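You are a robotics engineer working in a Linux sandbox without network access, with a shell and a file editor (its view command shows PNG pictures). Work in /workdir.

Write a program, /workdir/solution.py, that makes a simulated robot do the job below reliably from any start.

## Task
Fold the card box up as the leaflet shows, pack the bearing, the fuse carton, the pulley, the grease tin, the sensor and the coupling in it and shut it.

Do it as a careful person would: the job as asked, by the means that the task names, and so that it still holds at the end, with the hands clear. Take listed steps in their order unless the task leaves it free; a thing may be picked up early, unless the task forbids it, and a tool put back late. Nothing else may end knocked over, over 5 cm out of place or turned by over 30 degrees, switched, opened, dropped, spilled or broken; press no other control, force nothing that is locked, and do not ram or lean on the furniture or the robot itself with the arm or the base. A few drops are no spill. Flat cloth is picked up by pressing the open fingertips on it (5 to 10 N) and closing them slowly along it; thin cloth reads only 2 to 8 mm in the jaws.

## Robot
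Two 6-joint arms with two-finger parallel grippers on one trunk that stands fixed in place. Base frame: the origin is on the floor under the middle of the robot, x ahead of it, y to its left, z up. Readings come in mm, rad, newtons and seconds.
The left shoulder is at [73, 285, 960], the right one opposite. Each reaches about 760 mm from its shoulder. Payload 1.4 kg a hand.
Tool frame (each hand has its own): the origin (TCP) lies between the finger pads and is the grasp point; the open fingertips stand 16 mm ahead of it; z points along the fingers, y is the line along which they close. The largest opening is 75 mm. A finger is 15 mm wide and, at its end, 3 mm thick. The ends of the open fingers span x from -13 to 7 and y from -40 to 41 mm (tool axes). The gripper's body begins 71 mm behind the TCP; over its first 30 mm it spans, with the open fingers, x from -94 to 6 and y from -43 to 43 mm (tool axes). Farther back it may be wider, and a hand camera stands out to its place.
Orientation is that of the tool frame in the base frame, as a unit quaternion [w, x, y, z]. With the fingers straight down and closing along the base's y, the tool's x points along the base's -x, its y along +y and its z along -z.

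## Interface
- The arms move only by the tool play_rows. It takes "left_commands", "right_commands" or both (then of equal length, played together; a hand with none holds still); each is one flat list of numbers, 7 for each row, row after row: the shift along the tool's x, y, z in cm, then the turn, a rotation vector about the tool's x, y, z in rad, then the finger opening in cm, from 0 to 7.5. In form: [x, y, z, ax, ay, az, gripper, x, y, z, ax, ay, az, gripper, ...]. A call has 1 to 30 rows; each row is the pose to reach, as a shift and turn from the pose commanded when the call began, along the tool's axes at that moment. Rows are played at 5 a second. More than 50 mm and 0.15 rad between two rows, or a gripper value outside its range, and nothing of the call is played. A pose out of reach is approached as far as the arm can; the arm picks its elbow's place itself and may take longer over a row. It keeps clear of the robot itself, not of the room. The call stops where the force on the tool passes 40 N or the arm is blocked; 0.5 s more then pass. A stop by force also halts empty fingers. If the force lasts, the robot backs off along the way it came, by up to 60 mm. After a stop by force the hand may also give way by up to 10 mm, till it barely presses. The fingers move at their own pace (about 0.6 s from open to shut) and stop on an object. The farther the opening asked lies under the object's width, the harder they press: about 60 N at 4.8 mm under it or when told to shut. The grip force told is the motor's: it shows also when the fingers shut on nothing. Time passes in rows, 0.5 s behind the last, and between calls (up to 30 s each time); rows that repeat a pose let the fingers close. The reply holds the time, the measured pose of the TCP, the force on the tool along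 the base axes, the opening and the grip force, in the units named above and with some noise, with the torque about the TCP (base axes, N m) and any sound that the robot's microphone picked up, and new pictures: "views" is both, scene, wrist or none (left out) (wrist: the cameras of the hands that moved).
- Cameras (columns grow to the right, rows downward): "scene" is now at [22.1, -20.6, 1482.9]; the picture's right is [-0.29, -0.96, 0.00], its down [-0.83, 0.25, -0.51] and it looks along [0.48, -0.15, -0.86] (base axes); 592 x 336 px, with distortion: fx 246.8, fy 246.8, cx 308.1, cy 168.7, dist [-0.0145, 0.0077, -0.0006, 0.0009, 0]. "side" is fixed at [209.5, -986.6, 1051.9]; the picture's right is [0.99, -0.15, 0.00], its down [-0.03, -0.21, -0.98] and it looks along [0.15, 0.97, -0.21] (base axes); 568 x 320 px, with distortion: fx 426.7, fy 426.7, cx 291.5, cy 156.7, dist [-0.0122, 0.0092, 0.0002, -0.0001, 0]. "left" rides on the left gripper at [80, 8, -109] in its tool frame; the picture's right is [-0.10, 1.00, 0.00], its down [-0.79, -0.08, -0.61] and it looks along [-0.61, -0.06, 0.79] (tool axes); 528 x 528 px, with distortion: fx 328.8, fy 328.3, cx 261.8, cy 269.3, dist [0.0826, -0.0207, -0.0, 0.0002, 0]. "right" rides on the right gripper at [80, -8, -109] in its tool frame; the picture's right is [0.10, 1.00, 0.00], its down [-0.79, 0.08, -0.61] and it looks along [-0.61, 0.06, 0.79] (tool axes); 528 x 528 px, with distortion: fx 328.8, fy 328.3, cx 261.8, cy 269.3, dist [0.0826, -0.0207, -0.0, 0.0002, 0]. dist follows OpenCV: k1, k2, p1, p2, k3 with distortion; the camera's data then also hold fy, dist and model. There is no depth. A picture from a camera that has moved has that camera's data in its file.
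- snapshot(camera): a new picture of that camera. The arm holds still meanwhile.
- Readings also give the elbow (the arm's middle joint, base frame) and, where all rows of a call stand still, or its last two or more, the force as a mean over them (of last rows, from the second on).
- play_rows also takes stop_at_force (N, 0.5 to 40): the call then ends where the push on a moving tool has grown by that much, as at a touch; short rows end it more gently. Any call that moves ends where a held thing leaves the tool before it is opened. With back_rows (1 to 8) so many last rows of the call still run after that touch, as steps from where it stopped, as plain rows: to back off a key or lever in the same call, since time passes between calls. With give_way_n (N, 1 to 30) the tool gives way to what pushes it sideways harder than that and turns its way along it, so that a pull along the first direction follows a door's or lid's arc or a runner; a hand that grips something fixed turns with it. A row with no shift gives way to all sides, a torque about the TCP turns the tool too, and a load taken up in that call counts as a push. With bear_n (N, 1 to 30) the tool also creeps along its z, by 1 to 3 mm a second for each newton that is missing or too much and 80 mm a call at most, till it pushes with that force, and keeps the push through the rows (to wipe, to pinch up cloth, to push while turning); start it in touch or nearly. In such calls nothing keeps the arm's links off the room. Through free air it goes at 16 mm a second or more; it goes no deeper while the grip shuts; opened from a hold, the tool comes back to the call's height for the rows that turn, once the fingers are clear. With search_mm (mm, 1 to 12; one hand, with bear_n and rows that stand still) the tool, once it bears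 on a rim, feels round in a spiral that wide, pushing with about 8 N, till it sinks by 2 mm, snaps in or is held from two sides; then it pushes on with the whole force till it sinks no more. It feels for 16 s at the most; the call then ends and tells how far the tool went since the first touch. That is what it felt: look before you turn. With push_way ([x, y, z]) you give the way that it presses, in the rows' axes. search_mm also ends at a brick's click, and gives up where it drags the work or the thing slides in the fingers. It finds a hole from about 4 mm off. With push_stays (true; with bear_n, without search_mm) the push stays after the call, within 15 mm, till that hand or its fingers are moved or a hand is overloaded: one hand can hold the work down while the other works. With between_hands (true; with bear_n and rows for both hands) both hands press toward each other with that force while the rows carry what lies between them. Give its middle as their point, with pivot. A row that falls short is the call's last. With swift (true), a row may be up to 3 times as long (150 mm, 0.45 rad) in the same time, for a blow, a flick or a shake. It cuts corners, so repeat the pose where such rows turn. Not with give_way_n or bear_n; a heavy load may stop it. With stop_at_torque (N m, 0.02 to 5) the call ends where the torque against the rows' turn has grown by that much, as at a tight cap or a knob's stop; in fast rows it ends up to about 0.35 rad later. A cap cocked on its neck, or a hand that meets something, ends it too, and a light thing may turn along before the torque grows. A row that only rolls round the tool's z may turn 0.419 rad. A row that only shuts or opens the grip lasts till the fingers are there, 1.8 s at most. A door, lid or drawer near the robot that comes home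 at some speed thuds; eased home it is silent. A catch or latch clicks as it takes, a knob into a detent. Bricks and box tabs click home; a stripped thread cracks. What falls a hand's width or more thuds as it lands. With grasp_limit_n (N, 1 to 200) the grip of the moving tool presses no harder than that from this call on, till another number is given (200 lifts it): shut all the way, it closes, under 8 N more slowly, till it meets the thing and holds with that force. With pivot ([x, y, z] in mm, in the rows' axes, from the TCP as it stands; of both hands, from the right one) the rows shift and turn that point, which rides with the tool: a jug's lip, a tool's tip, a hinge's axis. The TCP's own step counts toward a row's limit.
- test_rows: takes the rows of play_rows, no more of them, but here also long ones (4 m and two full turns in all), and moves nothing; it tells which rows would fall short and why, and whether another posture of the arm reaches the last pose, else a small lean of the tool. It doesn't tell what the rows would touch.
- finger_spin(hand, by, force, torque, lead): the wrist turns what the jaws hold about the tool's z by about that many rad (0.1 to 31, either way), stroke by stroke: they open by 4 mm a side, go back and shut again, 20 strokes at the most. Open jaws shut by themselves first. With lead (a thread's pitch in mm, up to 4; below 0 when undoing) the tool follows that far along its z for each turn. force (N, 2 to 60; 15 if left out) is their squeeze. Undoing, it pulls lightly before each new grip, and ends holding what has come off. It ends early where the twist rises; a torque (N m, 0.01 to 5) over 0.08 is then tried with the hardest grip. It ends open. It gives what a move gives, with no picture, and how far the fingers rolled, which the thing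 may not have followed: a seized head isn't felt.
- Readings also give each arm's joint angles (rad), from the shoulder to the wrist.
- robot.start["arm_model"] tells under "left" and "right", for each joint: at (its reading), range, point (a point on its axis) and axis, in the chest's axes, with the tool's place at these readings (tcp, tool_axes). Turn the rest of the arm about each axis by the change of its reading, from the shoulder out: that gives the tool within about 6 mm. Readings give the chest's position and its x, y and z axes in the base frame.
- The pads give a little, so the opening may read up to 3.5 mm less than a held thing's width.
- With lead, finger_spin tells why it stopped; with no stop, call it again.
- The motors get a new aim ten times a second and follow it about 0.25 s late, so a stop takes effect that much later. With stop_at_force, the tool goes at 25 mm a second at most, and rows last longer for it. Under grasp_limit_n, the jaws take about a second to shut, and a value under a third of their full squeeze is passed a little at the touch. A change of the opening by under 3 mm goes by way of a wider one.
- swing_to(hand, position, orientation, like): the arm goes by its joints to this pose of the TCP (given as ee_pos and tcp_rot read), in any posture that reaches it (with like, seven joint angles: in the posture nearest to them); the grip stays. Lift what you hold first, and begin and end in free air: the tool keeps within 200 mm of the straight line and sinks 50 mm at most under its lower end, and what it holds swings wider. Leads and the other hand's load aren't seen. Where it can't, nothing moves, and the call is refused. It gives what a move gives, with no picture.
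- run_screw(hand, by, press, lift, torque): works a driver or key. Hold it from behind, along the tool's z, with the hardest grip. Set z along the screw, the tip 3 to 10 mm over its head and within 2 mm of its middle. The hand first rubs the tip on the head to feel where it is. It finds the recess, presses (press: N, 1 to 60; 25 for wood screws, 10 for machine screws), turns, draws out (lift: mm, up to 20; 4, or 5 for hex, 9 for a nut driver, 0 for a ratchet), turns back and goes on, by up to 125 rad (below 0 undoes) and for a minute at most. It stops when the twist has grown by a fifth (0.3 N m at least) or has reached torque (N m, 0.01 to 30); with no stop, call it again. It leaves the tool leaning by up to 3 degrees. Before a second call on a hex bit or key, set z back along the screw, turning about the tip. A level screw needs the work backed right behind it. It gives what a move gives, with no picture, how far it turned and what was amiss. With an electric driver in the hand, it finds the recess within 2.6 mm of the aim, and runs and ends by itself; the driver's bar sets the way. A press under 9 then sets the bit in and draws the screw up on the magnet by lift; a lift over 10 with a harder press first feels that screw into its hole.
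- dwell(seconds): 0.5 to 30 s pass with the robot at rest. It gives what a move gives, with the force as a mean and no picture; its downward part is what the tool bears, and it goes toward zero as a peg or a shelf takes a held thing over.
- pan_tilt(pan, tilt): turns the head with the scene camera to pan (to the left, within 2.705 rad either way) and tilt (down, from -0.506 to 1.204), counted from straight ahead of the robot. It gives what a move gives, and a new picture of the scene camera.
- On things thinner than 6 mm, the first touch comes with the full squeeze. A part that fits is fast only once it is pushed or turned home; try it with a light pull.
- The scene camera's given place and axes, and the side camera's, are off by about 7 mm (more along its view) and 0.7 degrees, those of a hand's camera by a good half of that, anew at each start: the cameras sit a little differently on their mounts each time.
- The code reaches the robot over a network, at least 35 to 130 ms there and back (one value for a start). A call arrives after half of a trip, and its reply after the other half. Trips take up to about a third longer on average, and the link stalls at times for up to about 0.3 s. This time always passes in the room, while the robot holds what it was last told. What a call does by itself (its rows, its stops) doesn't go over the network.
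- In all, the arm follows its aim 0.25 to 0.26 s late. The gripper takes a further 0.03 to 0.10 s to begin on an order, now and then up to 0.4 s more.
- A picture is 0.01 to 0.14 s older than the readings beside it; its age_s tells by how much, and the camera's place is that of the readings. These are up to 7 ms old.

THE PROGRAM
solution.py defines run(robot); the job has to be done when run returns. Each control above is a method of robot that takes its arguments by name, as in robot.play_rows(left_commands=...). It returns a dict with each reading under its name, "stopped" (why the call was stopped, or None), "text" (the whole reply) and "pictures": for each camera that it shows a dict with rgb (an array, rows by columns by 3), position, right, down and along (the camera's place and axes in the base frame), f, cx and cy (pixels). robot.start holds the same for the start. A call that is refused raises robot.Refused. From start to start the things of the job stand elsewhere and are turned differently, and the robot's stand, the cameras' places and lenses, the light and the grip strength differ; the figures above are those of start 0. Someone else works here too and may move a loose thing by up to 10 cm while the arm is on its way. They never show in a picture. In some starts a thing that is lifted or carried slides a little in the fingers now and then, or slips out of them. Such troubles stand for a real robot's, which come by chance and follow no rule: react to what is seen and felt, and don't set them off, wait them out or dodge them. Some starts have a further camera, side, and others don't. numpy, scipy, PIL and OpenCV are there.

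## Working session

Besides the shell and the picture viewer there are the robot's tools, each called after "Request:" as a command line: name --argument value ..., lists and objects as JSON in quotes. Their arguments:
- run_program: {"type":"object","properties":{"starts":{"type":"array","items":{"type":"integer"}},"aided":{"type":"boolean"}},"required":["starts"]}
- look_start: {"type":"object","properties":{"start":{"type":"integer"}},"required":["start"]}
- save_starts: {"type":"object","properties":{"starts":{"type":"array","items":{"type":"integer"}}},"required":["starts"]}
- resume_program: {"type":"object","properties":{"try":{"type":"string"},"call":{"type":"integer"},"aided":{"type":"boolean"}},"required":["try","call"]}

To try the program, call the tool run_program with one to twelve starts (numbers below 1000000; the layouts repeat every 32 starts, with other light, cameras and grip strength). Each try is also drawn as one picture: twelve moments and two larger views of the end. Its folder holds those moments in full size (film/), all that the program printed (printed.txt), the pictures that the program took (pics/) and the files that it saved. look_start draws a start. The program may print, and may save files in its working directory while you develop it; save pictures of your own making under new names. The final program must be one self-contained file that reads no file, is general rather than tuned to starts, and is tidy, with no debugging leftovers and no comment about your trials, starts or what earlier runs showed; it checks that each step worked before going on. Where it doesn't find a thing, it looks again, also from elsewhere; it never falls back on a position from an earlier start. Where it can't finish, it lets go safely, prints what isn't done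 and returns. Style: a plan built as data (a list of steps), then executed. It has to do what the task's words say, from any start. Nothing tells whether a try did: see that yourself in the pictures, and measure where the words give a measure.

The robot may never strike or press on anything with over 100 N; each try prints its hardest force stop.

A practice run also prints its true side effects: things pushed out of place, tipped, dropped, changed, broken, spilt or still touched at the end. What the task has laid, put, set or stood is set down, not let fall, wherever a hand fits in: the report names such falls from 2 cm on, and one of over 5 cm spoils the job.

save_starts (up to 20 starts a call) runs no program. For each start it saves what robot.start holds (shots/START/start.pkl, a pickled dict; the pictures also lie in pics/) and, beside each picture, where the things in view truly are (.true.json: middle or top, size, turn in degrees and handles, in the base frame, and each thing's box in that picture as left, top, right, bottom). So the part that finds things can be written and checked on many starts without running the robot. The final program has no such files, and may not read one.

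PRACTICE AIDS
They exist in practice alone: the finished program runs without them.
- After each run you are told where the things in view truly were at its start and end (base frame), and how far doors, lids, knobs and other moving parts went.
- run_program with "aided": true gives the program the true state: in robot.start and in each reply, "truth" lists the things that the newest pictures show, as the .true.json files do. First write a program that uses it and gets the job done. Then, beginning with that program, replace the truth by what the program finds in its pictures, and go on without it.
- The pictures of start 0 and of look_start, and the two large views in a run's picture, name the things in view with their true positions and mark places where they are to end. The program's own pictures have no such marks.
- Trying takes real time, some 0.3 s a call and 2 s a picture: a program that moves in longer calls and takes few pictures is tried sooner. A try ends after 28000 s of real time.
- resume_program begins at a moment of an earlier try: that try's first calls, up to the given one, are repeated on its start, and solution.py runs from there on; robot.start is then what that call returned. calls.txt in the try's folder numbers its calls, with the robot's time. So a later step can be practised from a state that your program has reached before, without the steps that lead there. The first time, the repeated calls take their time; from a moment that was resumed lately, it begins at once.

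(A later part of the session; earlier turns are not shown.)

```bash
cd /workdir && cat src/h_look.py src/k_plan.py
```

```text
# ---------------------------------------------------------------------------------------------
# Looking
# ---------------------------------------------------------------------------------------------
CAMERA = vec(80, 0, -109)   # a hand camera's place, tool frame
GAZE = 12.7                 # degrees from the fingers to the middle of the part of its picture that the hand leaves free


class Moved(Trouble):
    """Something is not where it was seen last."""


class Lookout:
    def __init__(self, cell):
        self.cell, self.world = cell, cell.world
        self.tray = self.leaflet = None
        self.counted = 0    # the parts that were seen together in the box

    def picture(self, camera):
        """A picture taken with the camera at rest."""
        arm = self.cell.arms.get(camera)
        for _ in range(3):
            before = arm and arm.q
            data = self.cell.call('snapshot', camera=camera)['pictures'][camera]
            if not arm or arm.lag(before, arm.q - before) < 1:
                break
            self.cell.wait(.5)
        return Picture(camera, data, self.cell.arms)

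    def viewpoints(self, hand, targets):
        """Places from which a hand's camera looks at one of some points (box frame): joint angles, camera place and tool axes."""
        cell, arm = self.cell, self.cell.arms[hand]
        which, azimuth, slope, roll = grid(range(len(targets)), range(0, 360, 30), (8, 28, 48), range(0, 360, 30))
        ray = -vec(cos(azimuth) * sin(slope), sin(azimuth) * sin(slope), cos(slope))
        R, eye = aim(ray, rz(roll) @ EX) @ ry(GAZE), np.array(targets)[which.astype(int)] - 275 * ray
        q, margin = arm.joints(*cell.to_base(eye + R @ (TIP - CAMERA), R))
        good = self.world.random.permutation(np.flatnonzero(margin > .15))[:130]
        balls = arm.body(q[good], 75)
        good = good[np.min([cell.room(balls), cell.card_room(balls), gap(balls, cell.arms[OTHER[hand]].body()) - 15], 0) > 35]
        return q[good], eye[good], R[good]

    def insight(self, eye, R):
        """How the edges that a hand's camera would see shift with the box's place and folds."""
        angles = self.world.angles()
        edges = contours(eye, angles)
        x, y, z = ((edges.p - eye) @ R @ ry(-GAZE)).T
        gain = edges.across * col((abs(x) < .3 * z) * (abs(y) < .65 * z) * 200 / np.maximum(z, 200) / (1 + edges.on_card))
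        return np.c_[gain[:, :2], np.cross(edges.p, gain)[:, 2], fold_slopes(edges, gain, angles)]

    def go_and_look(self, hand, choices):
        """A picture from the first of some joint angles that the hand can get to."""
        for q in choices[:4]:
            try:
                self.cell.travel(hand, q, 75.)
                return [self.picture(hand)]
            except NoWay:
                continue
        return []

    def inspect(self, hand, folds):
        """A picture from where a hand's camera tells most about the box's place and some folds."""
        angles, state = self.world.angles(), slice(PLACE.start, ANGLE.stop)
        targets = [vec(0, 0, 25), *(on_panel(fold, angles, *np.mean(PANELS[fold][3], 0)) for fold in folds[:2])]
        q, eye, R = self.viewpoints(hand, targets)
        known, wanted = np.linalg.inv(self.world.P[state, state]), [0, 1, 2, *(3 + FOLDS.index(fold) for fold in 2 * list(folds))]
        doubts = [np.log(np.diag(np.linalg.inv(known + J.T @ J / 4))[wanted]).sum() for J in map(self.insight, eye[:50], R)]
        return self.go_and_look(hand, q[np.argsort(doubts + np.abs(q[:50] - self.cell.arms[hand].goal).max(1) / 2)])

    def find_box(self, pic):
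        """Fit the box to a picture of the head camera, searching the table for it if need be."""
        world, x, P = self.world, self.world.x.copy(), self.world.P.copy()
        best = (*world.fit(pic), world.x, world.P)
        if best[0] < 60 or best[1] < .72:
            world.x, world.P = x, P
            world.locate(pic, np.arange(-180, 180, 4.))
            world.locate(pic, world.pose[2] + np.arange(-6, 7, 2.))
            world.forget(PLACE, [10, 10, .05])
            best = max(best, (*world.fit(pic), world.x, world.P), key=lambda fit: fit[0] * (fit[1] - .4))
        count, share, world.x, world.P = best
        return count >= 60 and share > .55

    def overview(self):
        """A picture of the head camera, with the arms out of the way, to which the box has been fitted."""
        for _ in range(3):
            self.cell.park(*HANDS)
            scene = self.picture('scene')
            if self.find_box(scene):
                return scene
            self.cell.wait(3)
        raise Trouble('the box is not to be seen on the table')

    def set_down(self, point):
        """The point of the box's base, the tray or the table that lies under a point."""
        foot = vec(*point[:2], TABLE)
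        if (abs(self.cell.to_box(foot, rz(0))[0][:2]) < (90, 76)).all():
            return foot + CARD * EZ
        return foot + TRAY_FLOOR * EZ * (not self.tray or (abs((foot - self.tray.foot) @ rz(self.tray.yaw))[:2] < TRAY_SIZE / 2).all())

    def record(self, name, seen):
        """Note a part as packed if it is inside the box's walls, and else as lying about."""
        cell, foot = self.cell, self.cell.to_box(seen.foot, rz(0))[0]
        cell.lying.pop(name, None)
        cell.packed.pop(name, None)
        if (abs(foot[:2]) < (78, 62)).all():
            cell.packed[name] = Sighting(seen.score, foot, seen.yaw - self.world.pose[2])
        else:
            cell.lying[name] = seen

    def spot(self, pic, name, near, reach):
        """A sighting of a part within reach of a place; None if there is none, or if it looks more like another part."""
        seen = find_part(self.world, pic, name, near, reach)
        if seen.score > .25 and reach > 30:
            seen = find_part(self.world, pic, name, self.set_down(seen.foot), 15)
        rivals = (find_part(self.world, pic, other, seen.foot, 6).score for other in PARTS if other != name)
        return seen if seen.score > .85 or seen.score > .45 and seen.score > max(rivals) else None

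    def sight(self, hand, name, last):
        """Where a hand that hovers over a part sees it."""
        pic = self.picture(hand)
        seen = self.spot(pic, name, last.foot, 25) or self.spot(pic, name, last.foot, 130)
        if not seen:
            raise Moved(f'the {name} is not where it should be')
        return seen

    def search(self, name):
        """Look over the table with the hands for a part that the head does not see."""
        cell = self.cell
        for place in [cell.world.box()[1], *(vec(x, y, TABLE) for y in (-150, -350, 50, 250, -520) for x in (480, 280))]:
            hand = HANDS[int(place[1] < 150)]
            q, _, R = self.viewpoints(hand, [cell.to_box(place, rz(0))[0]])
            for pic in self.go_and_look(hand, q[np.argsort(R[:, 2, 2])]):
                cell.park(hand)
                if seen := self.spot(pic, name, self.set_down(place), 190):
                    self.record(name, seen)
                    if name in cell.packed:
                        raise Moved(f'the {name} lies in the box')
                    return
        raise Trouble(f'the {name} is not to be found')

    def count(self):
        """Look into the box, and strike off the packed parts that neither hand sees there."""
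        cell, missing = self.cell, dict(self.cell.packed)
        for hand in HANDS[::-1]:
            q, eye, _ = self.viewpoints(hand, [vec(0, 5, 10)])
            for pic in self.go_and_look(hand, q[np.argsort(-eye[:, 2])]):
                cell.park(hand)
                for name in list(missing):
                    if seen := self.spot(pic, name, cell.parts()[name].foot, 25):
                        self.record(name, seen)
                        del missing[name]
            if not missing:
                break
        for name in missing:
            del cell.packed[name]
        self.counted = len(cell.packed)

    def take_stock(self, scene):
        """Find the leaflet, the parts outside the box, and the tray."""
        cell, leaflet = self.cell, find_leaflet(self.world, scene, self.leaflet)
        if leaflet.score > (.75 * self.leaflet.score if self.leaflet else .25):
            self.leaflet, cell.blocks['leaflet'] = leaflet, leaflet_block(leaflet)
        for name in PARTS:
            if name not in cell.packed:
                last = cell.lying.get(name)
                seen = last and self.spot(scene, name, last.foot, 15) or self.spot(scene, name, vec(450, -100, TABLE + TRAY_FLOOR), 520)
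                if seen:
                    self.record(name, seen)
        if self.tray or cell.lying:
            tray = find_tray(self.world, scene, self.tray.foot if self.tray else np.median([seen.foot for seen in cell.lying.values()], 0))
            if tray.score > .5 or not self.tray:
                self.tray = tray
            cell.blocks['tray'] = prism(self.tray.foot + rim(*TRAY_SIZE) @ rz(self.tray.yaw).T, 2, TABLE + TRAY_RIM, self.tray.yaw)

    def get_bearings(self):
        """Find everything on the table, before anything is touched."""
        cell, world = self.cell, self.world
        cell.park(*HANDS)
        cell.call('pan_tilt', pan=0., tilt=1.05)
        world.pose = 400, 100, -90
        self.take_stock(self.overview())

    def calibrate(self, count=9):
        """Learn each arm's true geometry from its views of the flat blank, in postures that differ as much as they can."""
        cell, world = self.cell, self.world
        for hand in HANDS:
            q, eye, R = map(np.concatenate, zip(*(self.viewpoints(hand, [vec(x, y, 0) for x in (-90, 90)]) for y in (-110, 20, 190))))
            q = q[[np.abs(self.insight(*view)[:, :2]).sum() > 45 for view in zip(eye, R)]]
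            stops = [q[np.abs(q - np.median(q, 0)).sum(1).argmin()]]
            while len(stops) < count:
                stops.append(q[cdist(q * [2, 2, 2, 1.5, 1.5, 1], np.array(stops) * [2, 2, 2, 1.5, 1.5, 1]).min(1).argmax()])
            pictures = []
            while stops:
                stops.sort(key=lambda stop: np.abs(stop - cell.arms[hand].goal).max())
                pictures += self.go_and_look(hand, [stops.pop(0)])
            cell.park(hand)
            world.fit_fingers(pictures)
            for pic in pictures:
                self.learn(pic)
        world.fit(self.picture('scene'))
        world.forget(RIG, np.full(RIG.stop, 1e-6))

    def learn(self, pic):
        """Fit a picture; if it does not fit, try again as though the box had been moved, or else leave it out."""
        world, x, P = self.world, self.world.x.copy(), self.world.P.copy()
        for shift in (0, 45):
            if shift:
                world.forget(PLACE, [shift, shift, .15])
            count, share = world.fit(pic)
            if count > 25 and share > .8:
                return True
            world.x, world.P = x.copy(), P.copy()
        return False

    def survey(self, folds=()):
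        """Measure the box's place and folds from the head and from both hands; some folds may have changed by much."""
        world = self.world
        doubt = lambda shift, spread=2.5: world.doubt(shift, spread, **dict.fromkeys(folds, 7))
        doubt(10, .7)
        before, pictures = world.pose, [self.overview()]
        self.take_stock(pictures[0])
        if not folds and (abs(world.pose - before) < 4).all() and not world.misfits(pictures):
            return
        for fold in folds[:2]:
            world.scan(pictures, fold)
        doubt(4)
        for hand in HANDS:
            pictures += self.inspect(hand, folds)
            self.cell.park(hand)
            world.fit(pictures[-1])
        for suspects in (folds, ()):
            folds = [fold for fold in FOLDS if fold in (*suspects, *world.misfits(pictures))]
            for fold in folds:
                world.scan(pictures, fold)
            if folds:
                doubt(3)
                for pic in pictures[::-1]:
                    world.fit(pic)
        if not world.locked and all(abs(world.angles()[fold] - ROLLED[fold]) < 13 for fold in ('front', 'top', 'inner')):
            world.assume(**ROLLED)
            world.locked = list(ROLLED)

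    def glance(self, hand):
        """Check from a hand that hovers over the box that it is still in its place, and measure that place anew."""
        world, before = self.world, self.world.pose
        for camera in (hand, 'scene'):
            x = world.x.copy()
            world.doubt(3, 1)
            count, share = world.fit(self.picture(camera))
            if count > 20 and share > .7 and (abs(world.pose - before) < (10, 10, 4)).all():
                return
            world.x = x
        if count > 20:
            raise Moved('the box is not where it was')


# ---------------------------------------------------------------------------------------------
# The plan. A step tells what to do, how to see that it is done, which folds it changes, and at
# which distances ahead and turns of the box the arms can do it.
# ---------------------------------------------------------------------------------------------
Step = namedtuple('Step', 'what action done folds homes tries needed', defaults=((), (), 5, True))


def build_plan(cell, lookout, folder, packer):
    def past(least, *folds):
        return lambda: sum(cell.world.angles()[fold] for fold in folds) > least

    def both(first, second):
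        return lambda: first() and second()

    sides = {'side_r': 'right', 'side_l': 'left'}
    ears = {'ear_br': 'back right', 'ear_fr': 'front right', 'ear_fl': 'front left', 'ear_bl': 'back left'}
    for_sides, for_ears = [(400, -90), (420, -100), (380, -75)], [(400, -95), (385, -105), (420, -90)]
    for_front, for_parts = [(440, -108), (455, -100), (440, -80)], [(385, -10), (385, -35), (400, 15)]
    rolled = ['front', 'top', 'inner']
    return [
        *(step for side, name in sides.items() for step in (
            Step(f'lift the {name} side', partial(folder.pry, side), past(13, side), [side], for_sides, 7),
            Step(f'raise the {name} side', partial(folder.push, side), past(76, side), carried_by(side), for_sides))),
        *(Step(f'fold the {name} ear in', partial(folder.twist, ear), past(70, ear), [ear], for_ears) for ear, name in ears.items()),
        Step('crease the front wall', folder.tip_forward, past(12, 'front'), ['front', 'top'], for_front),
        Step('raise the front wall', folder.curl, both(past(26, 'front'), past(35, 'top', 'inner')), rolled, for_front),
        *(Step(f'set the {name} side upright', partial(folder.straighten, side), past(80, side), [side], (), 1, False) for side, name in sides.items()),
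        Step('roll the front wall over the ears', folder.roll, both(past(80, 'front'), past(165, 'top', 'inner')), rolled, for_front, 6),
        Step('raise the back wall', folder.raise_back, past(28, 'back'), ['back', 'lid'], [(445, -50), (450, -30), (420, -120)]),
        Step('bend the right wing', partial(folder.wring, 'wing_r'), past(84, 'wing_r'), ['wing_r', 'back'], [(490, 52), (475, 60), (490, 165)]),
        Step('bend the left wing', partial(folder.wring, 'wing_l'), past(84, 'wing_l'), ['wing_l', 'back'], [(475, 125), (455, 140)]),
        Step('bend the tuck', folder.bend_tuck, past(52, 'tuck'), ['tuck', 'back'], [(440, 15), (410, 10), (460, 25)]),
        *(Step(f'pack the {name}', partial(packer.pack, name), partial(cell.packed.__contains__, name), (), for_parts, 7) for name in PARTS),
        Step('see all the parts in the box', lookout.count, lambda: lookout.counted == len(PARTS), (), (), 2, False),
        Step('put the tray back', packer.put_tray_back, lambda: np.linalg.norm(packer.drawn) < 20),
        Step('shut the lid', folder.shut, both(past(78, 'back'), past(173, 'back', 'lid')), ['back', 'lid', 'tuck'], [(410, 20), (435, 15), (400, -35)])]


def execute(todo, cell, lookout, folder):
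    """Work on the first step that is not done, and look at the outcome, till all are done.

    A fold that was seen done is struck off the list; a part that turns out to be missing is packed anew."""
    tries, last = Counter(), None
    while True:
        ahead = list(dropwhile(lambda step: step.done() or not step.needed and tries[step.what] >= step.tries, todo))
        todo[:] = [step for step in todo if step in ahead or not step.folds]
        if not ahead:
            return
        step = ahead[0]
        if tries[step.what] >= step.tries:
            raise Trouble(f'could not {step.what}')
        folder.homes, folder.tried, cell.heard, last = step.homes, folder.tried if step is last else [], '', step
        try:
            step.action()
            folder.let_go()
            tries[step.what] += 1
        except Trouble as trouble:
            print(f'{step.what}: {trouble}')
            if isinstance(trouble, (Slid, Moved)):
                folder.tried = folder.tried[:-1]
            tries[step.what] += .3 if isinstance(trouble, (Slid, Moved)) else 1
            folder.withdraw()
        lookout.survey(step.folds)


def run(robot):
    cell = Cell(robot)
    lookout = Lookout(cell)
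    folder = Folder(cell, lookout)
    todo = build_plan(cell, lookout, folder, Packer(cell, lookout, folder))
    try:
        lookout.get_bearings()
        lookout.calibrate()
        lookout.survey()
        execute(todo, cell, lookout, folder)
        print('The box is folded, packed and shut.')
    except (Trouble, robot.Refused) as trouble:
        print(f'Stopped: {trouble}. Not done:', ', '.join(step.what for step in todo if step.needed and not step.done()))
        with suppress(Trouble, robot.Refused):
            folder.withdraw()
            cell.park(*HANDS)
```

```bash
cd /workdir && cat src/d_see.py
```

```text
# ---------------------------------------------------------------------------------------------
# Seeing. One state holds what is known of the arms' true geometry, of the cameras' mounts, and of
# the box's place and folds. It is fitted to the card's edges in each picture.
# ---------------------------------------------------------------------------------------------
OFFSET = {'left': slice(0, 6), 'right': slice(17, 23)}      # of the joints' readings
STAND = {'left': slice(6, 11), 'right': slice(23, 28)}      # shift and tilt of an arm's foot
MOUNT = {'left': slice(11, 17), 'right': slice(28, 34), 'scene': slice(34, 40)}
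RIG, PLACE, ANGLE, SHAKE = slice(0, 40), slice(40, 43), slice(43, 57), slice(57, 63)
ARM_MEAN = [-.004, .009, .003, .044, -.007, 0, 8, 3, -3.5, -.003, -.023] + [0] * 6
ARM_SPREAD = [.012, .012, .012, .045, .025, .07, 10, 7, 4, .008, .008] + [5] * 3 + [.007] * 3
PLAY = vec(.0035, .001, .0005, .001, .0015, .001)   # backlash of each joint (rad)
SAG = vec(0, 1.7e-5, 0, 8.6e-5, 12e-5, 0)           # unread bending for each mm of lever of the hand's weight (rad)
HAND_MASS = vec(-15, 0, -110)
FINGER_CORNERS = np.array([[6.5, -39.3, 16.0], [6.5, 39.3, 16.0]])     # of the open hand, as its camera sees them


def _edge_points():
    """Points along the panels' outlines: panel, whether on a crease, place and direction."""
    rows = []

    def add(panel, crease, *corners):
        for a, b in zip(corners, corners[1:]):
            a, b = vec(*a, CARD / 2), vec(*b, CARD / 2)
            n = max(1, int(np.linalg.norm(b - a) / 6))
            rows.extend((NAMES.index(panel), crease, *(a + (b - a) * (i + .5) / n), *unit(b - a)) for i in range(n))

    for name, (_, _, _, outline) in PANELS.items():
        for a, b in zip(outline, outline[1:] + outline[:1]):
            creases = [fold for fold, (parent, point, axis, _) in PANELS.items() if parent and name in (fold, parent)
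                       and all(abs(np.cross(vec(*p, 0) - vec(*point, 0), axis)[2]) < .1 for p in (a, b))]
            if name == 'inner' and not creases and a[1] == b[1]:
                add(name, False, (-30, a[1]), (30, a[1]))
            elif name in creases or not creases:
                add(name, bool(creases), a, b)
    add('inner', False, *TABS)
    add('inner', False, *mirrored(TABS))
    rows = np.array(rows)
    return rows[:, 0].astype(int), rows[:, 1] > 0, rows[:, 2:5], rows[:, 5:]


def _faces(outline):
    """The planes that bound a panel, as normal and distance; padded to nine."""
    corners = vec(*np.transpose(outline), 0)
    normals = unit(np.cross(np.roll(corners, -1, 0) - corners, EZ))
    return np.vstack([np.c_[normals, dot(normals, corners)], [0, 0, -1, 0], *[[0, 0, 1, CARD]] * (8 - len(outline))])


EDGE_PANEL, EDGE_CREASE, EDGE_POINT, EDGE_ALONG = _edge_points()
FACES = np.array([_faces(outline) for *_, outline in PANELS.values()])
MOVED_BY = np.array([[name in carried_by(fold) for fold in FOLDS] for name in NAMES])
PARENTS = [NAMES.index(PANELS[fold][0]) for fold in FOLDS]
HINGE_POINT, HINGE_AXIS = np.array([[(*PANELS[fold][1], CARD / 2), PANELS[fold][2]] for fold in FOLDS]).swapaxes(0, 1)
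Edges = namedtuple('Edges', 'panel p along across half on_card')


def panel_arrays(angles):
    return [np.array(part) for part in zip(*panel_poses(angles).values())]


def cast(eye, points, R, t):
    """How far from the eye the rays toward some points meet the card (box frame); inf where they miss it."""
    normals = FACES[..., :3] @ inv(R)
    room = FACES[..., 3] + dot(normals, (t - eye)[:, None])
    slope = (unit(points - eye) @ normals.reshape(-1, 3).T).reshape(len(points), *room.shape) + 1e-9
    depth = room / slope
    enter, leave = np.where(slope < 0, depth, 0).max(-1), np.where(slope > 0, depth, np.inf).min(-1)
    return np.where(enter < leave, enter, np.inf).min(-1)


def contours(eye, angles, panels=NAMES):
    """The edges of the card that show from a place (box frame): middle of each, half its width, and what lies behind it."""
    R, t = panel_arrays(angles)
    some = np.isin(EDGE_PANEL, [NAMES.index(name) for name in panels])
    panel, crease = EDGE_PANEL[some], EDGE_CREASE[some]
    p, along, up = apply(R[panel], EDGE_POINT[some]) + t[panel], apply(R[panel], EDGE_ALONG[some]), R[panel, :, 2]
    ray, out, distance = unit(p - eye), np.cross(along, up), np.linalg.norm(p - eye, axis=1)
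    across = unit(np.cross(ray, along) + 1e-9)
    across *= col(np.where(dot(across, out) < 0, -1, 1))
    half = CARD / 2 * np.where(crease, 1, abs(dot(up, across)))
    first, second = (cast(eye, p + across * col(half + beyond), R, t) - distance for beyond in (.4, 3.5))
    flutes = (dot(out, ray) < 0) & ~crease
    shown = (first > -3) & (second > 6) & (abs(dot(ray, along)) < .95)
    return Edges(*(part[shown] for part in (panel, p + across * col(half * ~flutes), along, across, half * flutes, second < np.inf)))


def fold_slopes(edges, gain, angles):
    """How the edges shift in a picture with each fold."""
    R, t = (part[PARENTS] for part in panel_arrays(angles))
    return MOVED_BY[edges.panel] * dot(gain[:, None], np.cross(apply(R, HINGE_AXIS), edges.p[:, None] - apply(R, HINGE_POINT) - t))


class Picture:
    """One picture, with its colours taken relative to the grey table, and with the arms masked."""

    def __init__(self, camera, data, arms):
        self.camera, arm = camera, arms.get(camera)
        self.joints, self.slack = (arm.q.copy(), arm.slack) if arm else (None, None)
        self.R = Rotation.from_matrix(np.array([data['right'], data['down'], data['along']]).T).as_matrix()
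        self.t = np.array(data['position'], float)
        self.K = np.array([[data['f'], 0, data['cx']], [0, data.get('fy', data['f']), data['cy']], [0, 0, 1]])
        self.dist = np.array(data.get('dist', np.zeros(5)), float)
        rgb = cv2.GaussianBlur(data['rgb'].astype(np.float32), (0, 0), .6) + 2
        white = rgb[490:520, 200:330].mean((0, 1)) / .27 if arm else np.median(rgb[::4, ::4], (0, 1))
        self.rgb = rgb / white
        grey, warm = self.rgb.mean(2), self.rgb[..., 0] - self.rgb[..., 2]
        self.card = np.clip((cv2.blur(warm, (2, 2)) / grey - .12) / .16, 0, 1)
        robot, dark = self.covered(arms.values()), np.uint8((grey < .42) & (self.card < .2))
        rim = cv2.morphologyEx(dark, cv2.MORPH_OPEN, np.ones((3, 3))) & cv2.dilate(robot, np.ones((25, 25) if arm else (9, 9)))
        self.hidden = robot | cv2.dilate(rim, np.ones((3, 3)))
        self.layers = np.dstack([grey, 2 * warm, self.card, 1 - self.hidden]).astype(np.float32)

    def covered(self, arms):
        """The pixels that the arms and their slab take up."""
        rows, columns = self.card.shape
        rays = unit(self.rays(np.stack(grid(np.arange(1.5, columns, 4), np.arange(1.5, rows, 4)), 1))) @ self.R.T
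        balls = np.vstack([body(arm.kin, arm.q, arm.width) if arm.hand == self.camera else arm.body(arm.q, arm.width) for arm in arms])
        distance = np.linalg.norm(balls[:, :3] - self.t, axis=1)
        balls, distance = balls[distance > balls[:, 3] + 30], distance[distance > balls[:, 3] + 30]
        hit = (np.float32(rays) @ np.float32(balls[:, :3] - self.t).T > np.sqrt(distance ** 2 - balls[:, 3] ** 2)).any(1)
        depths = np.sort((np.array(PLATE)[:, None] - self.t) / (rays + 1e-9), 0)
        hit |= np.maximum(depths[0].max(1), 0) < depths[1].min(1)
        return cv2.resize(np.uint8(hit.reshape(columns // 4, -1).T), (columns, rows), interpolation=cv2.INTER_NEAREST)

    def pixels(self, points):
        """Where points given in the camera's axes show."""
        x, y = np.moveaxis(points[..., :2] / np.maximum(points[..., 2:], 1e-3), -1, 0)
        r2 = np.minimum(x * x + y * y, 3.0)
        k1, k2, p1, p2, k3 = self.dist
        d = 1 + r2 * (k1 + r2 * (k2 + r2 * k3))
        return vec(x * d + 2 * p1 * x * y + p2 * (r2 + 2 * x * x), y * d + p1 * (r2 + 2 * y * y) + 2 * p2 * x * y) * np.diag(self.K)[:2] + self.K[:2, 2]

    def rays(self, uv):
        xy = cv2.undistortPoints(np.array(uv, float).reshape(1, -1, 2), self.K, self.dist).reshape(-1, 2)
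        return np.c_[xy, np.ones(len(xy))]

    def profile(self, uv, normal, step, half, on_card, shifts):
        """How much each edge, shifted along its normal, looks like an edge of card; and whether it is in view there."""
        def band(*offsets):
            lines = [uv[:, None] + normal[:, None] * col(shifts + col(offset)) + k * step[:, None] for offset in offsets for k in (-1, 0, 1)]
            return np.mean([sample(self.layers, line) for line in lines], 0)

        def differ(a, b):
            return np.hypot(a[..., 0] - b[..., 0], a[..., 1] - b[..., 1]) / (a[..., 0] + b[..., 0] + .1)

        inner, middle, outer = band(-half - 2), band(-.6 * half, .6 * half), band(half + 2)
        shown = np.minimum(inner[..., 3], outer[..., 3]) > .9
        likely = np.maximum(inner[..., 2], middle[..., 2]) * np.where(on_card[:, None], outer[..., 2], 1.1 - outer[..., 2])
        return np.sqrt(differ(inner, middle) * differ(outer, middle)) * likely * shown, shown


def sample(image, uv):
    """The image's values at a table of pixels; 0 outside it."""
    return cv2.remap(image, np.float32(np.clip(uv, -9, 9999)), None, cv2.INTER_LINEAR)


def evidence(response):
    """Edge responses brought to between 0 and 1."""
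    return response ** 2 / (response ** 2 + .045 ** 2)


class World:
    def __init__(self, kin):
        self.kin, self.random, self.locked = kin, np.random.default_rng(0), []
        self.x = np.r_[ARM_MEAN * 2, np.zeros(29)]
        self.P = np.diag(np.square(ARM_SPREAD * 2 + [7.] * 3 + [.012] * 3 + [20, 20, .1] + [1e-3] * 20))

    def box(self, x=None):
        a, b, yaw = (self.x if x is None else x)[PLACE]
        return about(EZ, yaw), vec(a, b, TABLE)

    def angles(self, x=None):
        return dict(zip(FOLDS, np.degrees((self.x if x is None else x)[ANGLE])))

    @property
    def pose(self):
        """The box's place and turn (degrees)."""
        return vec(*self.x[PLACE][:2], np.degrees(wrap(self.x[PLACE][2])))

    @pose.setter
    def pose(self, pose):
        self.x[PLACE] = *pose[:2], np.radians(pose[2])

    def assume(self, **angles):
        for fold, angle in angles.items():
            self.x[ANGLE][FOLDS.index(fold)] = np.radians(angle)

    def forget(self, part, spread):
        self.P[part, :] = self.P[:, part] = 0
        self.P[part, part] = np.diag(np.square(spread))

    def doubt(self, shift, spread, **spreads):
        """Allow for the box having moved by so many mm, and its folds by so many degrees."""
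        self.forget(PLACE, [shift, shift, shift / 170])
        self.forget(ANGLE, np.radians([.02 if fold in self.locked else spreads.get(fold, spread) for fold in FOLDS]))

    def spread(self, fold):
        return np.degrees(np.sqrt(np.diag(self.P)[ANGLE][FOLDS.index(fold)]))

    def stand(self, hand, x=None):
        """The shift and turn from an arm as it is read to the arm as it stands."""
        stand, foot = (self.x if x is None else x)[STAND[hand]], self.kin[hand].foot
        R = turn(vec(*stand[3:], 0))
        return foot + stand[:3] - R @ foot, R

    def bias(self, hand, q, x=None):
        """True joint angles less the ones read."""
        return (self.x if x is None else x)[OFFSET[hand]] - SAG * self.kin[hand].levers(q, HAND_MASS)[..., 2]

    def tool(self, hand, q, slack, x=None):
        (t, Q), (p, R) = self.stand(hand, x), self.kin[hand].forward(q + self.bias(hand, q, x) - PLAY * slack)
        return p @ Q.T + t, Q @ R

    def camera(self, pic, x=None):
        x = self.x if x is None else x
        mount, shake = x[MOUNT[pic.camera]], x[SHAKE]
        R, t = pic.R @ turn(mount[3:]), pic.t + pic.R @ mount[:3]
        if pic.camera in HANDS:
            (p0, R0), (p1, R1) = self.kin[pic.camera].forward(pic.joints), self.tool(pic.camera, pic.joints, pic.slack, x)
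            R, t = R1 @ R0.T @ R, p1 + R1 @ R0.T @ (t - p0)
        return turn(shake[3:]) @ R, t + shake[:3]

    def view(self, pic, x=None):
        """The camera's axes and place in the box frame."""
        (Rc, tc), (Rb, tb) = self.camera(pic, x), self.box(x)
        return Rb.T @ Rc, (tc - tb) @ Rb

    def twists(self, pic, x):
        """How the camera shifts and turns in the box frame with each part of the state."""
        R, t = self.view(pic, x)
        out = np.zeros((6, len(x)))
        for part in (PLACE, SHAKE, *(parts[pic.camera] for parts in (MOUNT, OFFSET, STAND) if pic.camera in parts)):
            for i in np.arange(len(x))[part][np.diag(self.P)[part] > 1e-11]:
                R2, t2 = self.view(pic, x + 1e-5 * (np.arange(len(x)) == i))
                out[:, i] = np.r_[t2 - t, (R2 @ R.T)[[2, 0, 1], [1, 2, 0]]] / 1e-5
        return out

    @staticmethod
    def measure(pic, R, eye, edges, shifts):
        """The edges that lie in the picture, the pixels they shift by for each mm, and their profiles."""
        uv = pic.pixels((edges.p - eye) @ R)
        inside = ((uv > 0) & (uv < pic.card.shape[::-1])).all(1) & ((edges.p - eye) @ R[:, 2] > 30)
        edges, uv = Edges(*(part[inside] for part in edges)), uv[inside]
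        if not len(uv):
            return edges, np.zeros((0, 3)), np.zeros((0, len(shifts))), np.zeros((0, len(shifts)), bool)
        slopes = np.stack([pic.pixels((edges.p + .1 * axis - eye) @ R) - uv for axis in np.eye(3)], -1) * 10
        step = apply(slopes, edges.along)
        normal = unit(step[:, ::-1] * [1, -1])
        normal *= col(np.sign(dot(normal, apply(slopes, edges.across))))
        gain = apply(inv(slopes), normal)
        return edges, gain, *pic.profile(uv, normal, 2.3 * step, edges.half * dot(gain, edges.across), edges.on_card, shifts)

    def solve(self, x, J, misses, sigma):
        """The state that best explains some measurements and what was known before, and its covariance."""
        known, d = np.linalg.inv(self.P), np.zeros(len(x))
        for soft in (6, 3, 2, 1.3, 1.3, 1.3):
            weight = 1 / sigma ** 2 / (1 + ((misses - J @ d) / sigma / soft) ** 2)
            H = known + J.T @ (J * col(weight))
            d = np.linalg.solve(H, J.T @ (weight * misses) + known @ (self.x - x))
        return x + d, np.linalg.inv(H)

    def consensus(self, J, root, scores, shifts):
        """The shifts of all edges, drawn together from the state's doubt, that the picture bears out best."""
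        modes, sizes, _ = np.linalg.svd(J @ root, full_matrices=False)
        modes = (modes * sizes)[:, :max(1, (sizes > .7 * np.sqrt(len(J))).sum())]
        mean, spread, rows = np.zeros(modes.shape[1]), np.eye(modes.shape[1]), np.arange(len(J))
        for _ in range(9):
            blur = np.clip(.25 * np.linalg.norm(modes @ spread) / np.sqrt(len(J)), .7, 5) / (shifts[1] - shifts[0])
            table = gaussian_filter1d(maximum_filter1d(scores, 1 + 2 * int(blur), 1), blur, 1)
            draws = mean + self.random.normal(size=(500, len(mean))) @ spread.T
            at = np.clip(np.rint((draws @ modes.T - shifts[0]) / (shifts[1] - shifts[0])).astype(int), 0, len(shifts) - 1)
            best = draws[np.argsort(1.2 * dot(draws, draws) - table[rows, at].sum(1))[:25]]
            mean, spread = best[:8].mean(0), np.linalg.cholesky(.8 * np.cov(best.T).reshape(len(mean), -1) + .2 * spread @ spread.T)
        return modes @ mean

    def fit(self, pic):
        """Fit the state to the edges in a picture. Tells how many of them it showed, and what share was found."""
        self.x[SHAKE] = 0
        self.forget(SHAKE, [.6] * 3 + [.0025] * 3 if pic.camera in HANDS else [1.5] * 3 + [3e-4] * 3)
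        x, P, root = self.x.copy(), self.P, np.linalg.cholesky(self.P)
        for share in (1, .25, 0, 0):
            (R, eye), angles = self.view(pic, x), self.angles(x)
            edges, gain, *_ = self.measure(pic, R, eye, contours(eye, angles), np.zeros(1))
            if len(gain) < 12:
                return 0, 0.
            J = -np.c_[gain, np.cross(edges.p - eye, gain)] @ self.twists(pic, x)
            J[:, ANGLE] = fold_slopes(edges, gain, angles)
            reach = np.clip(3 * share * np.percentile(np.linalg.norm(J @ root, axis=1), 80), 0, 90)
            shifts = np.linspace(-1, 1, 2 * int(min(2 * reach + 7, 70)) + 1) * (reach + 3.5)
            *_, response, shown = self.measure(pic, R, eye, edges, shifts)
            guess = self.consensus(J, share * root, np.where(shown, evidence(response), .3), shifts) if reach > 2 else np.zeros(len(J))
            near = response * (abs(shifts - col(guess)) < 3 + reach / 15)
            peak, rows = np.clip(near.argmax(1), 1, len(shifts) - 2), np.arange(len(J))
            before, top, after = (response[rows, peak + k] for k in (-1, 0, 1))
            found = (top > .03) & (top >= np.maximum(before, after)) & (np.minimum(before, after) > 0)
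            misses = shifts[peak] + (shifts[1] - shifts[0]) * (before - after) / (2 * (before + after) - 4 * top - 1e-9)
            sigma = (.6 + .7 * np.linalg.norm(gain, axis=1) + reach / 20) * np.where(edges.on_card, 1.4, 1)
            x, P = self.solve(x, J[found], misses[found], sigma[found])
        self.x, self.P = x, (P + P.T) / 2
        clear = shown[:, len(shifts) // 2] & ~edges.on_card
        return clear.sum(), (clear & found & (abs(misses) < 1.3 * sigma)).sum() / max(clear.sum(), 1)

    def support(self, pictures, angles, panels):
        """How far some pictures bear out the edges of some panels: for each edge point its panel, weight and evidence."""
        rows = []
        for pic in pictures:
            R, eye = self.view(pic)
            edges, gain, response, shown = self.measure(pic, R, eye, contours(eye, angles, panels), vec(-1, 0, 1) * (1.8 if pic.camera in HANDS else .5))
            rows.append([edges.panel, shown[:, 1] * np.clip(2 * np.linalg.norm(gain, axis=1), 0, 1), evidence(response.max(1))])
        return np.hstack(rows)

    def misfits(self, pictures):
        """The folds whose panels should show in the pictures, but do not."""
        panel, weight, found = self.support(pictures, self.angles(), NAMES)
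        return [fold for i, fold in enumerate(FOLDS, 1) if fold not in self.locked and ((found - .45) * weight)[panel == i].sum() < -1.5]

    def scan(self, pictures, fold):
        """Look for a fold's angle all over its range."""
        angles, scores = self.angles(), []
        choices = np.arange(-30 if fold[:3] in ('ear', 'win', 'tuc') else 0, 125, 2.5)
        for angle in choices:
            _, weight, found = self.support(pictures, {**angles, fold: angle}, carried_by(fold))
            scores.append((found - .45) @ weight)
        scores = gaussian_filter1d(np.array(scores), .7) - np.abs(choices - angles[fold]) / 15
        self.assume(**{fold: choices[scores.argmax()]})

    def ground(self, pic, xs, ys, height):
        """The pixels at which a level grid of points shows."""
        R, t = self.camera(pic)
        return pic.pixels((vec(xs[:, None], ys, TABLE + height) - t) @ R)

    def locate(self, pic, yaws):
        """Find the box anywhere on the table by its silhouette. Tells what share of it matches."""
        xs, ys, eye = np.arange(-150, 1050, 5.), np.arange(-650, 950, 5.), self.camera(pic)[1] - TABLE * EZ
        seen = sample(np.float32((2 * pic.card - 1) * (1 - pic.hidden)), self.ground(pic, xs, ys, 0))
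        corners = [vec(*np.transpose(PANELS[name][3]), CARD / 2) @ R.T + t for name, (R, t) in panel_poses(self.angles()).items()]
        middle, best = vec(*self.pose[:2], 0), (-np.inf,)
        for yaw in yaws:
            shape = np.zeros((160, 160), np.uint8)
            for points in corners:
                rays = points @ rz(yaw).T + middle - eye
                cv2.fillPoly(shape, [np.int32(((eye - middle - rays * eye[2] / rays[:, 2:])[:, 1::-1] / 5 + 80) * 16)], 1, shift=4)
            _, score, _, at = cv2.minMaxLoc(cv2.matchTemplate(seen, 2 * np.float32(shape) - cv2.dilate(shape, np.ones((9, 9))), cv2.TM_CCORR))
            best = max(best, (score / cv2.dilate(shape, np.ones((9, 9))).sum(), xs[at[1] + 80], ys[at[0] + 80], yaw))
        self.pose = best[1:]
        return best[0]

    def fit_fingers(self, pictures):
        """Fit a hand camera's mount to where the open fingertips show in some of its pictures."""
        pic, (p, R) = pictures[0], self.kin[pictures[0].camera].forward(pictures[0].joints)
        brightest = np.max([picture.rgb.max(2) for picture in pictures], 0)

        def expected(x):
            mount = x[MOUNT[pic.camera]]
            return pic.pixels((FINGER_CORNERS @ R.T + p - pic.t - pic.R @ mount[:3]) @ pic.R @ turn(mount[3:])).ravel()

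        found = []
        for u, v in np.rint(expected(self.x)).astype(int).reshape(2, 2):
            patch = brightest[v - 45:v + 70, u - 60:u + 60]
            labels = cv2.connectedComponents(np.uint8(patch < (np.percentile(patch[-10:], 15) + np.median(patch[:30])) / 2))[1]
            rows, columns = np.nonzero(labels == np.bincount(labels[-1], labels[-1] > 0).argmax())
            found += [u - 60 + columns[rows <= rows.min() + 2].mean(), v - 45 + rows.min() - .5]
        x = self.x
        for _ in range(2):
            J = np.transpose([(expected(x + 1e-5 * axis) - expected(x)) / 1e-5 for axis in np.eye(len(x))])
            x, P = self.solve(x, J, found - expected(x), np.full(4, 1.2))
        self.x, self.P = x, (P + P.T) / 2
        return np.abs(found - expected(x)).max()
```

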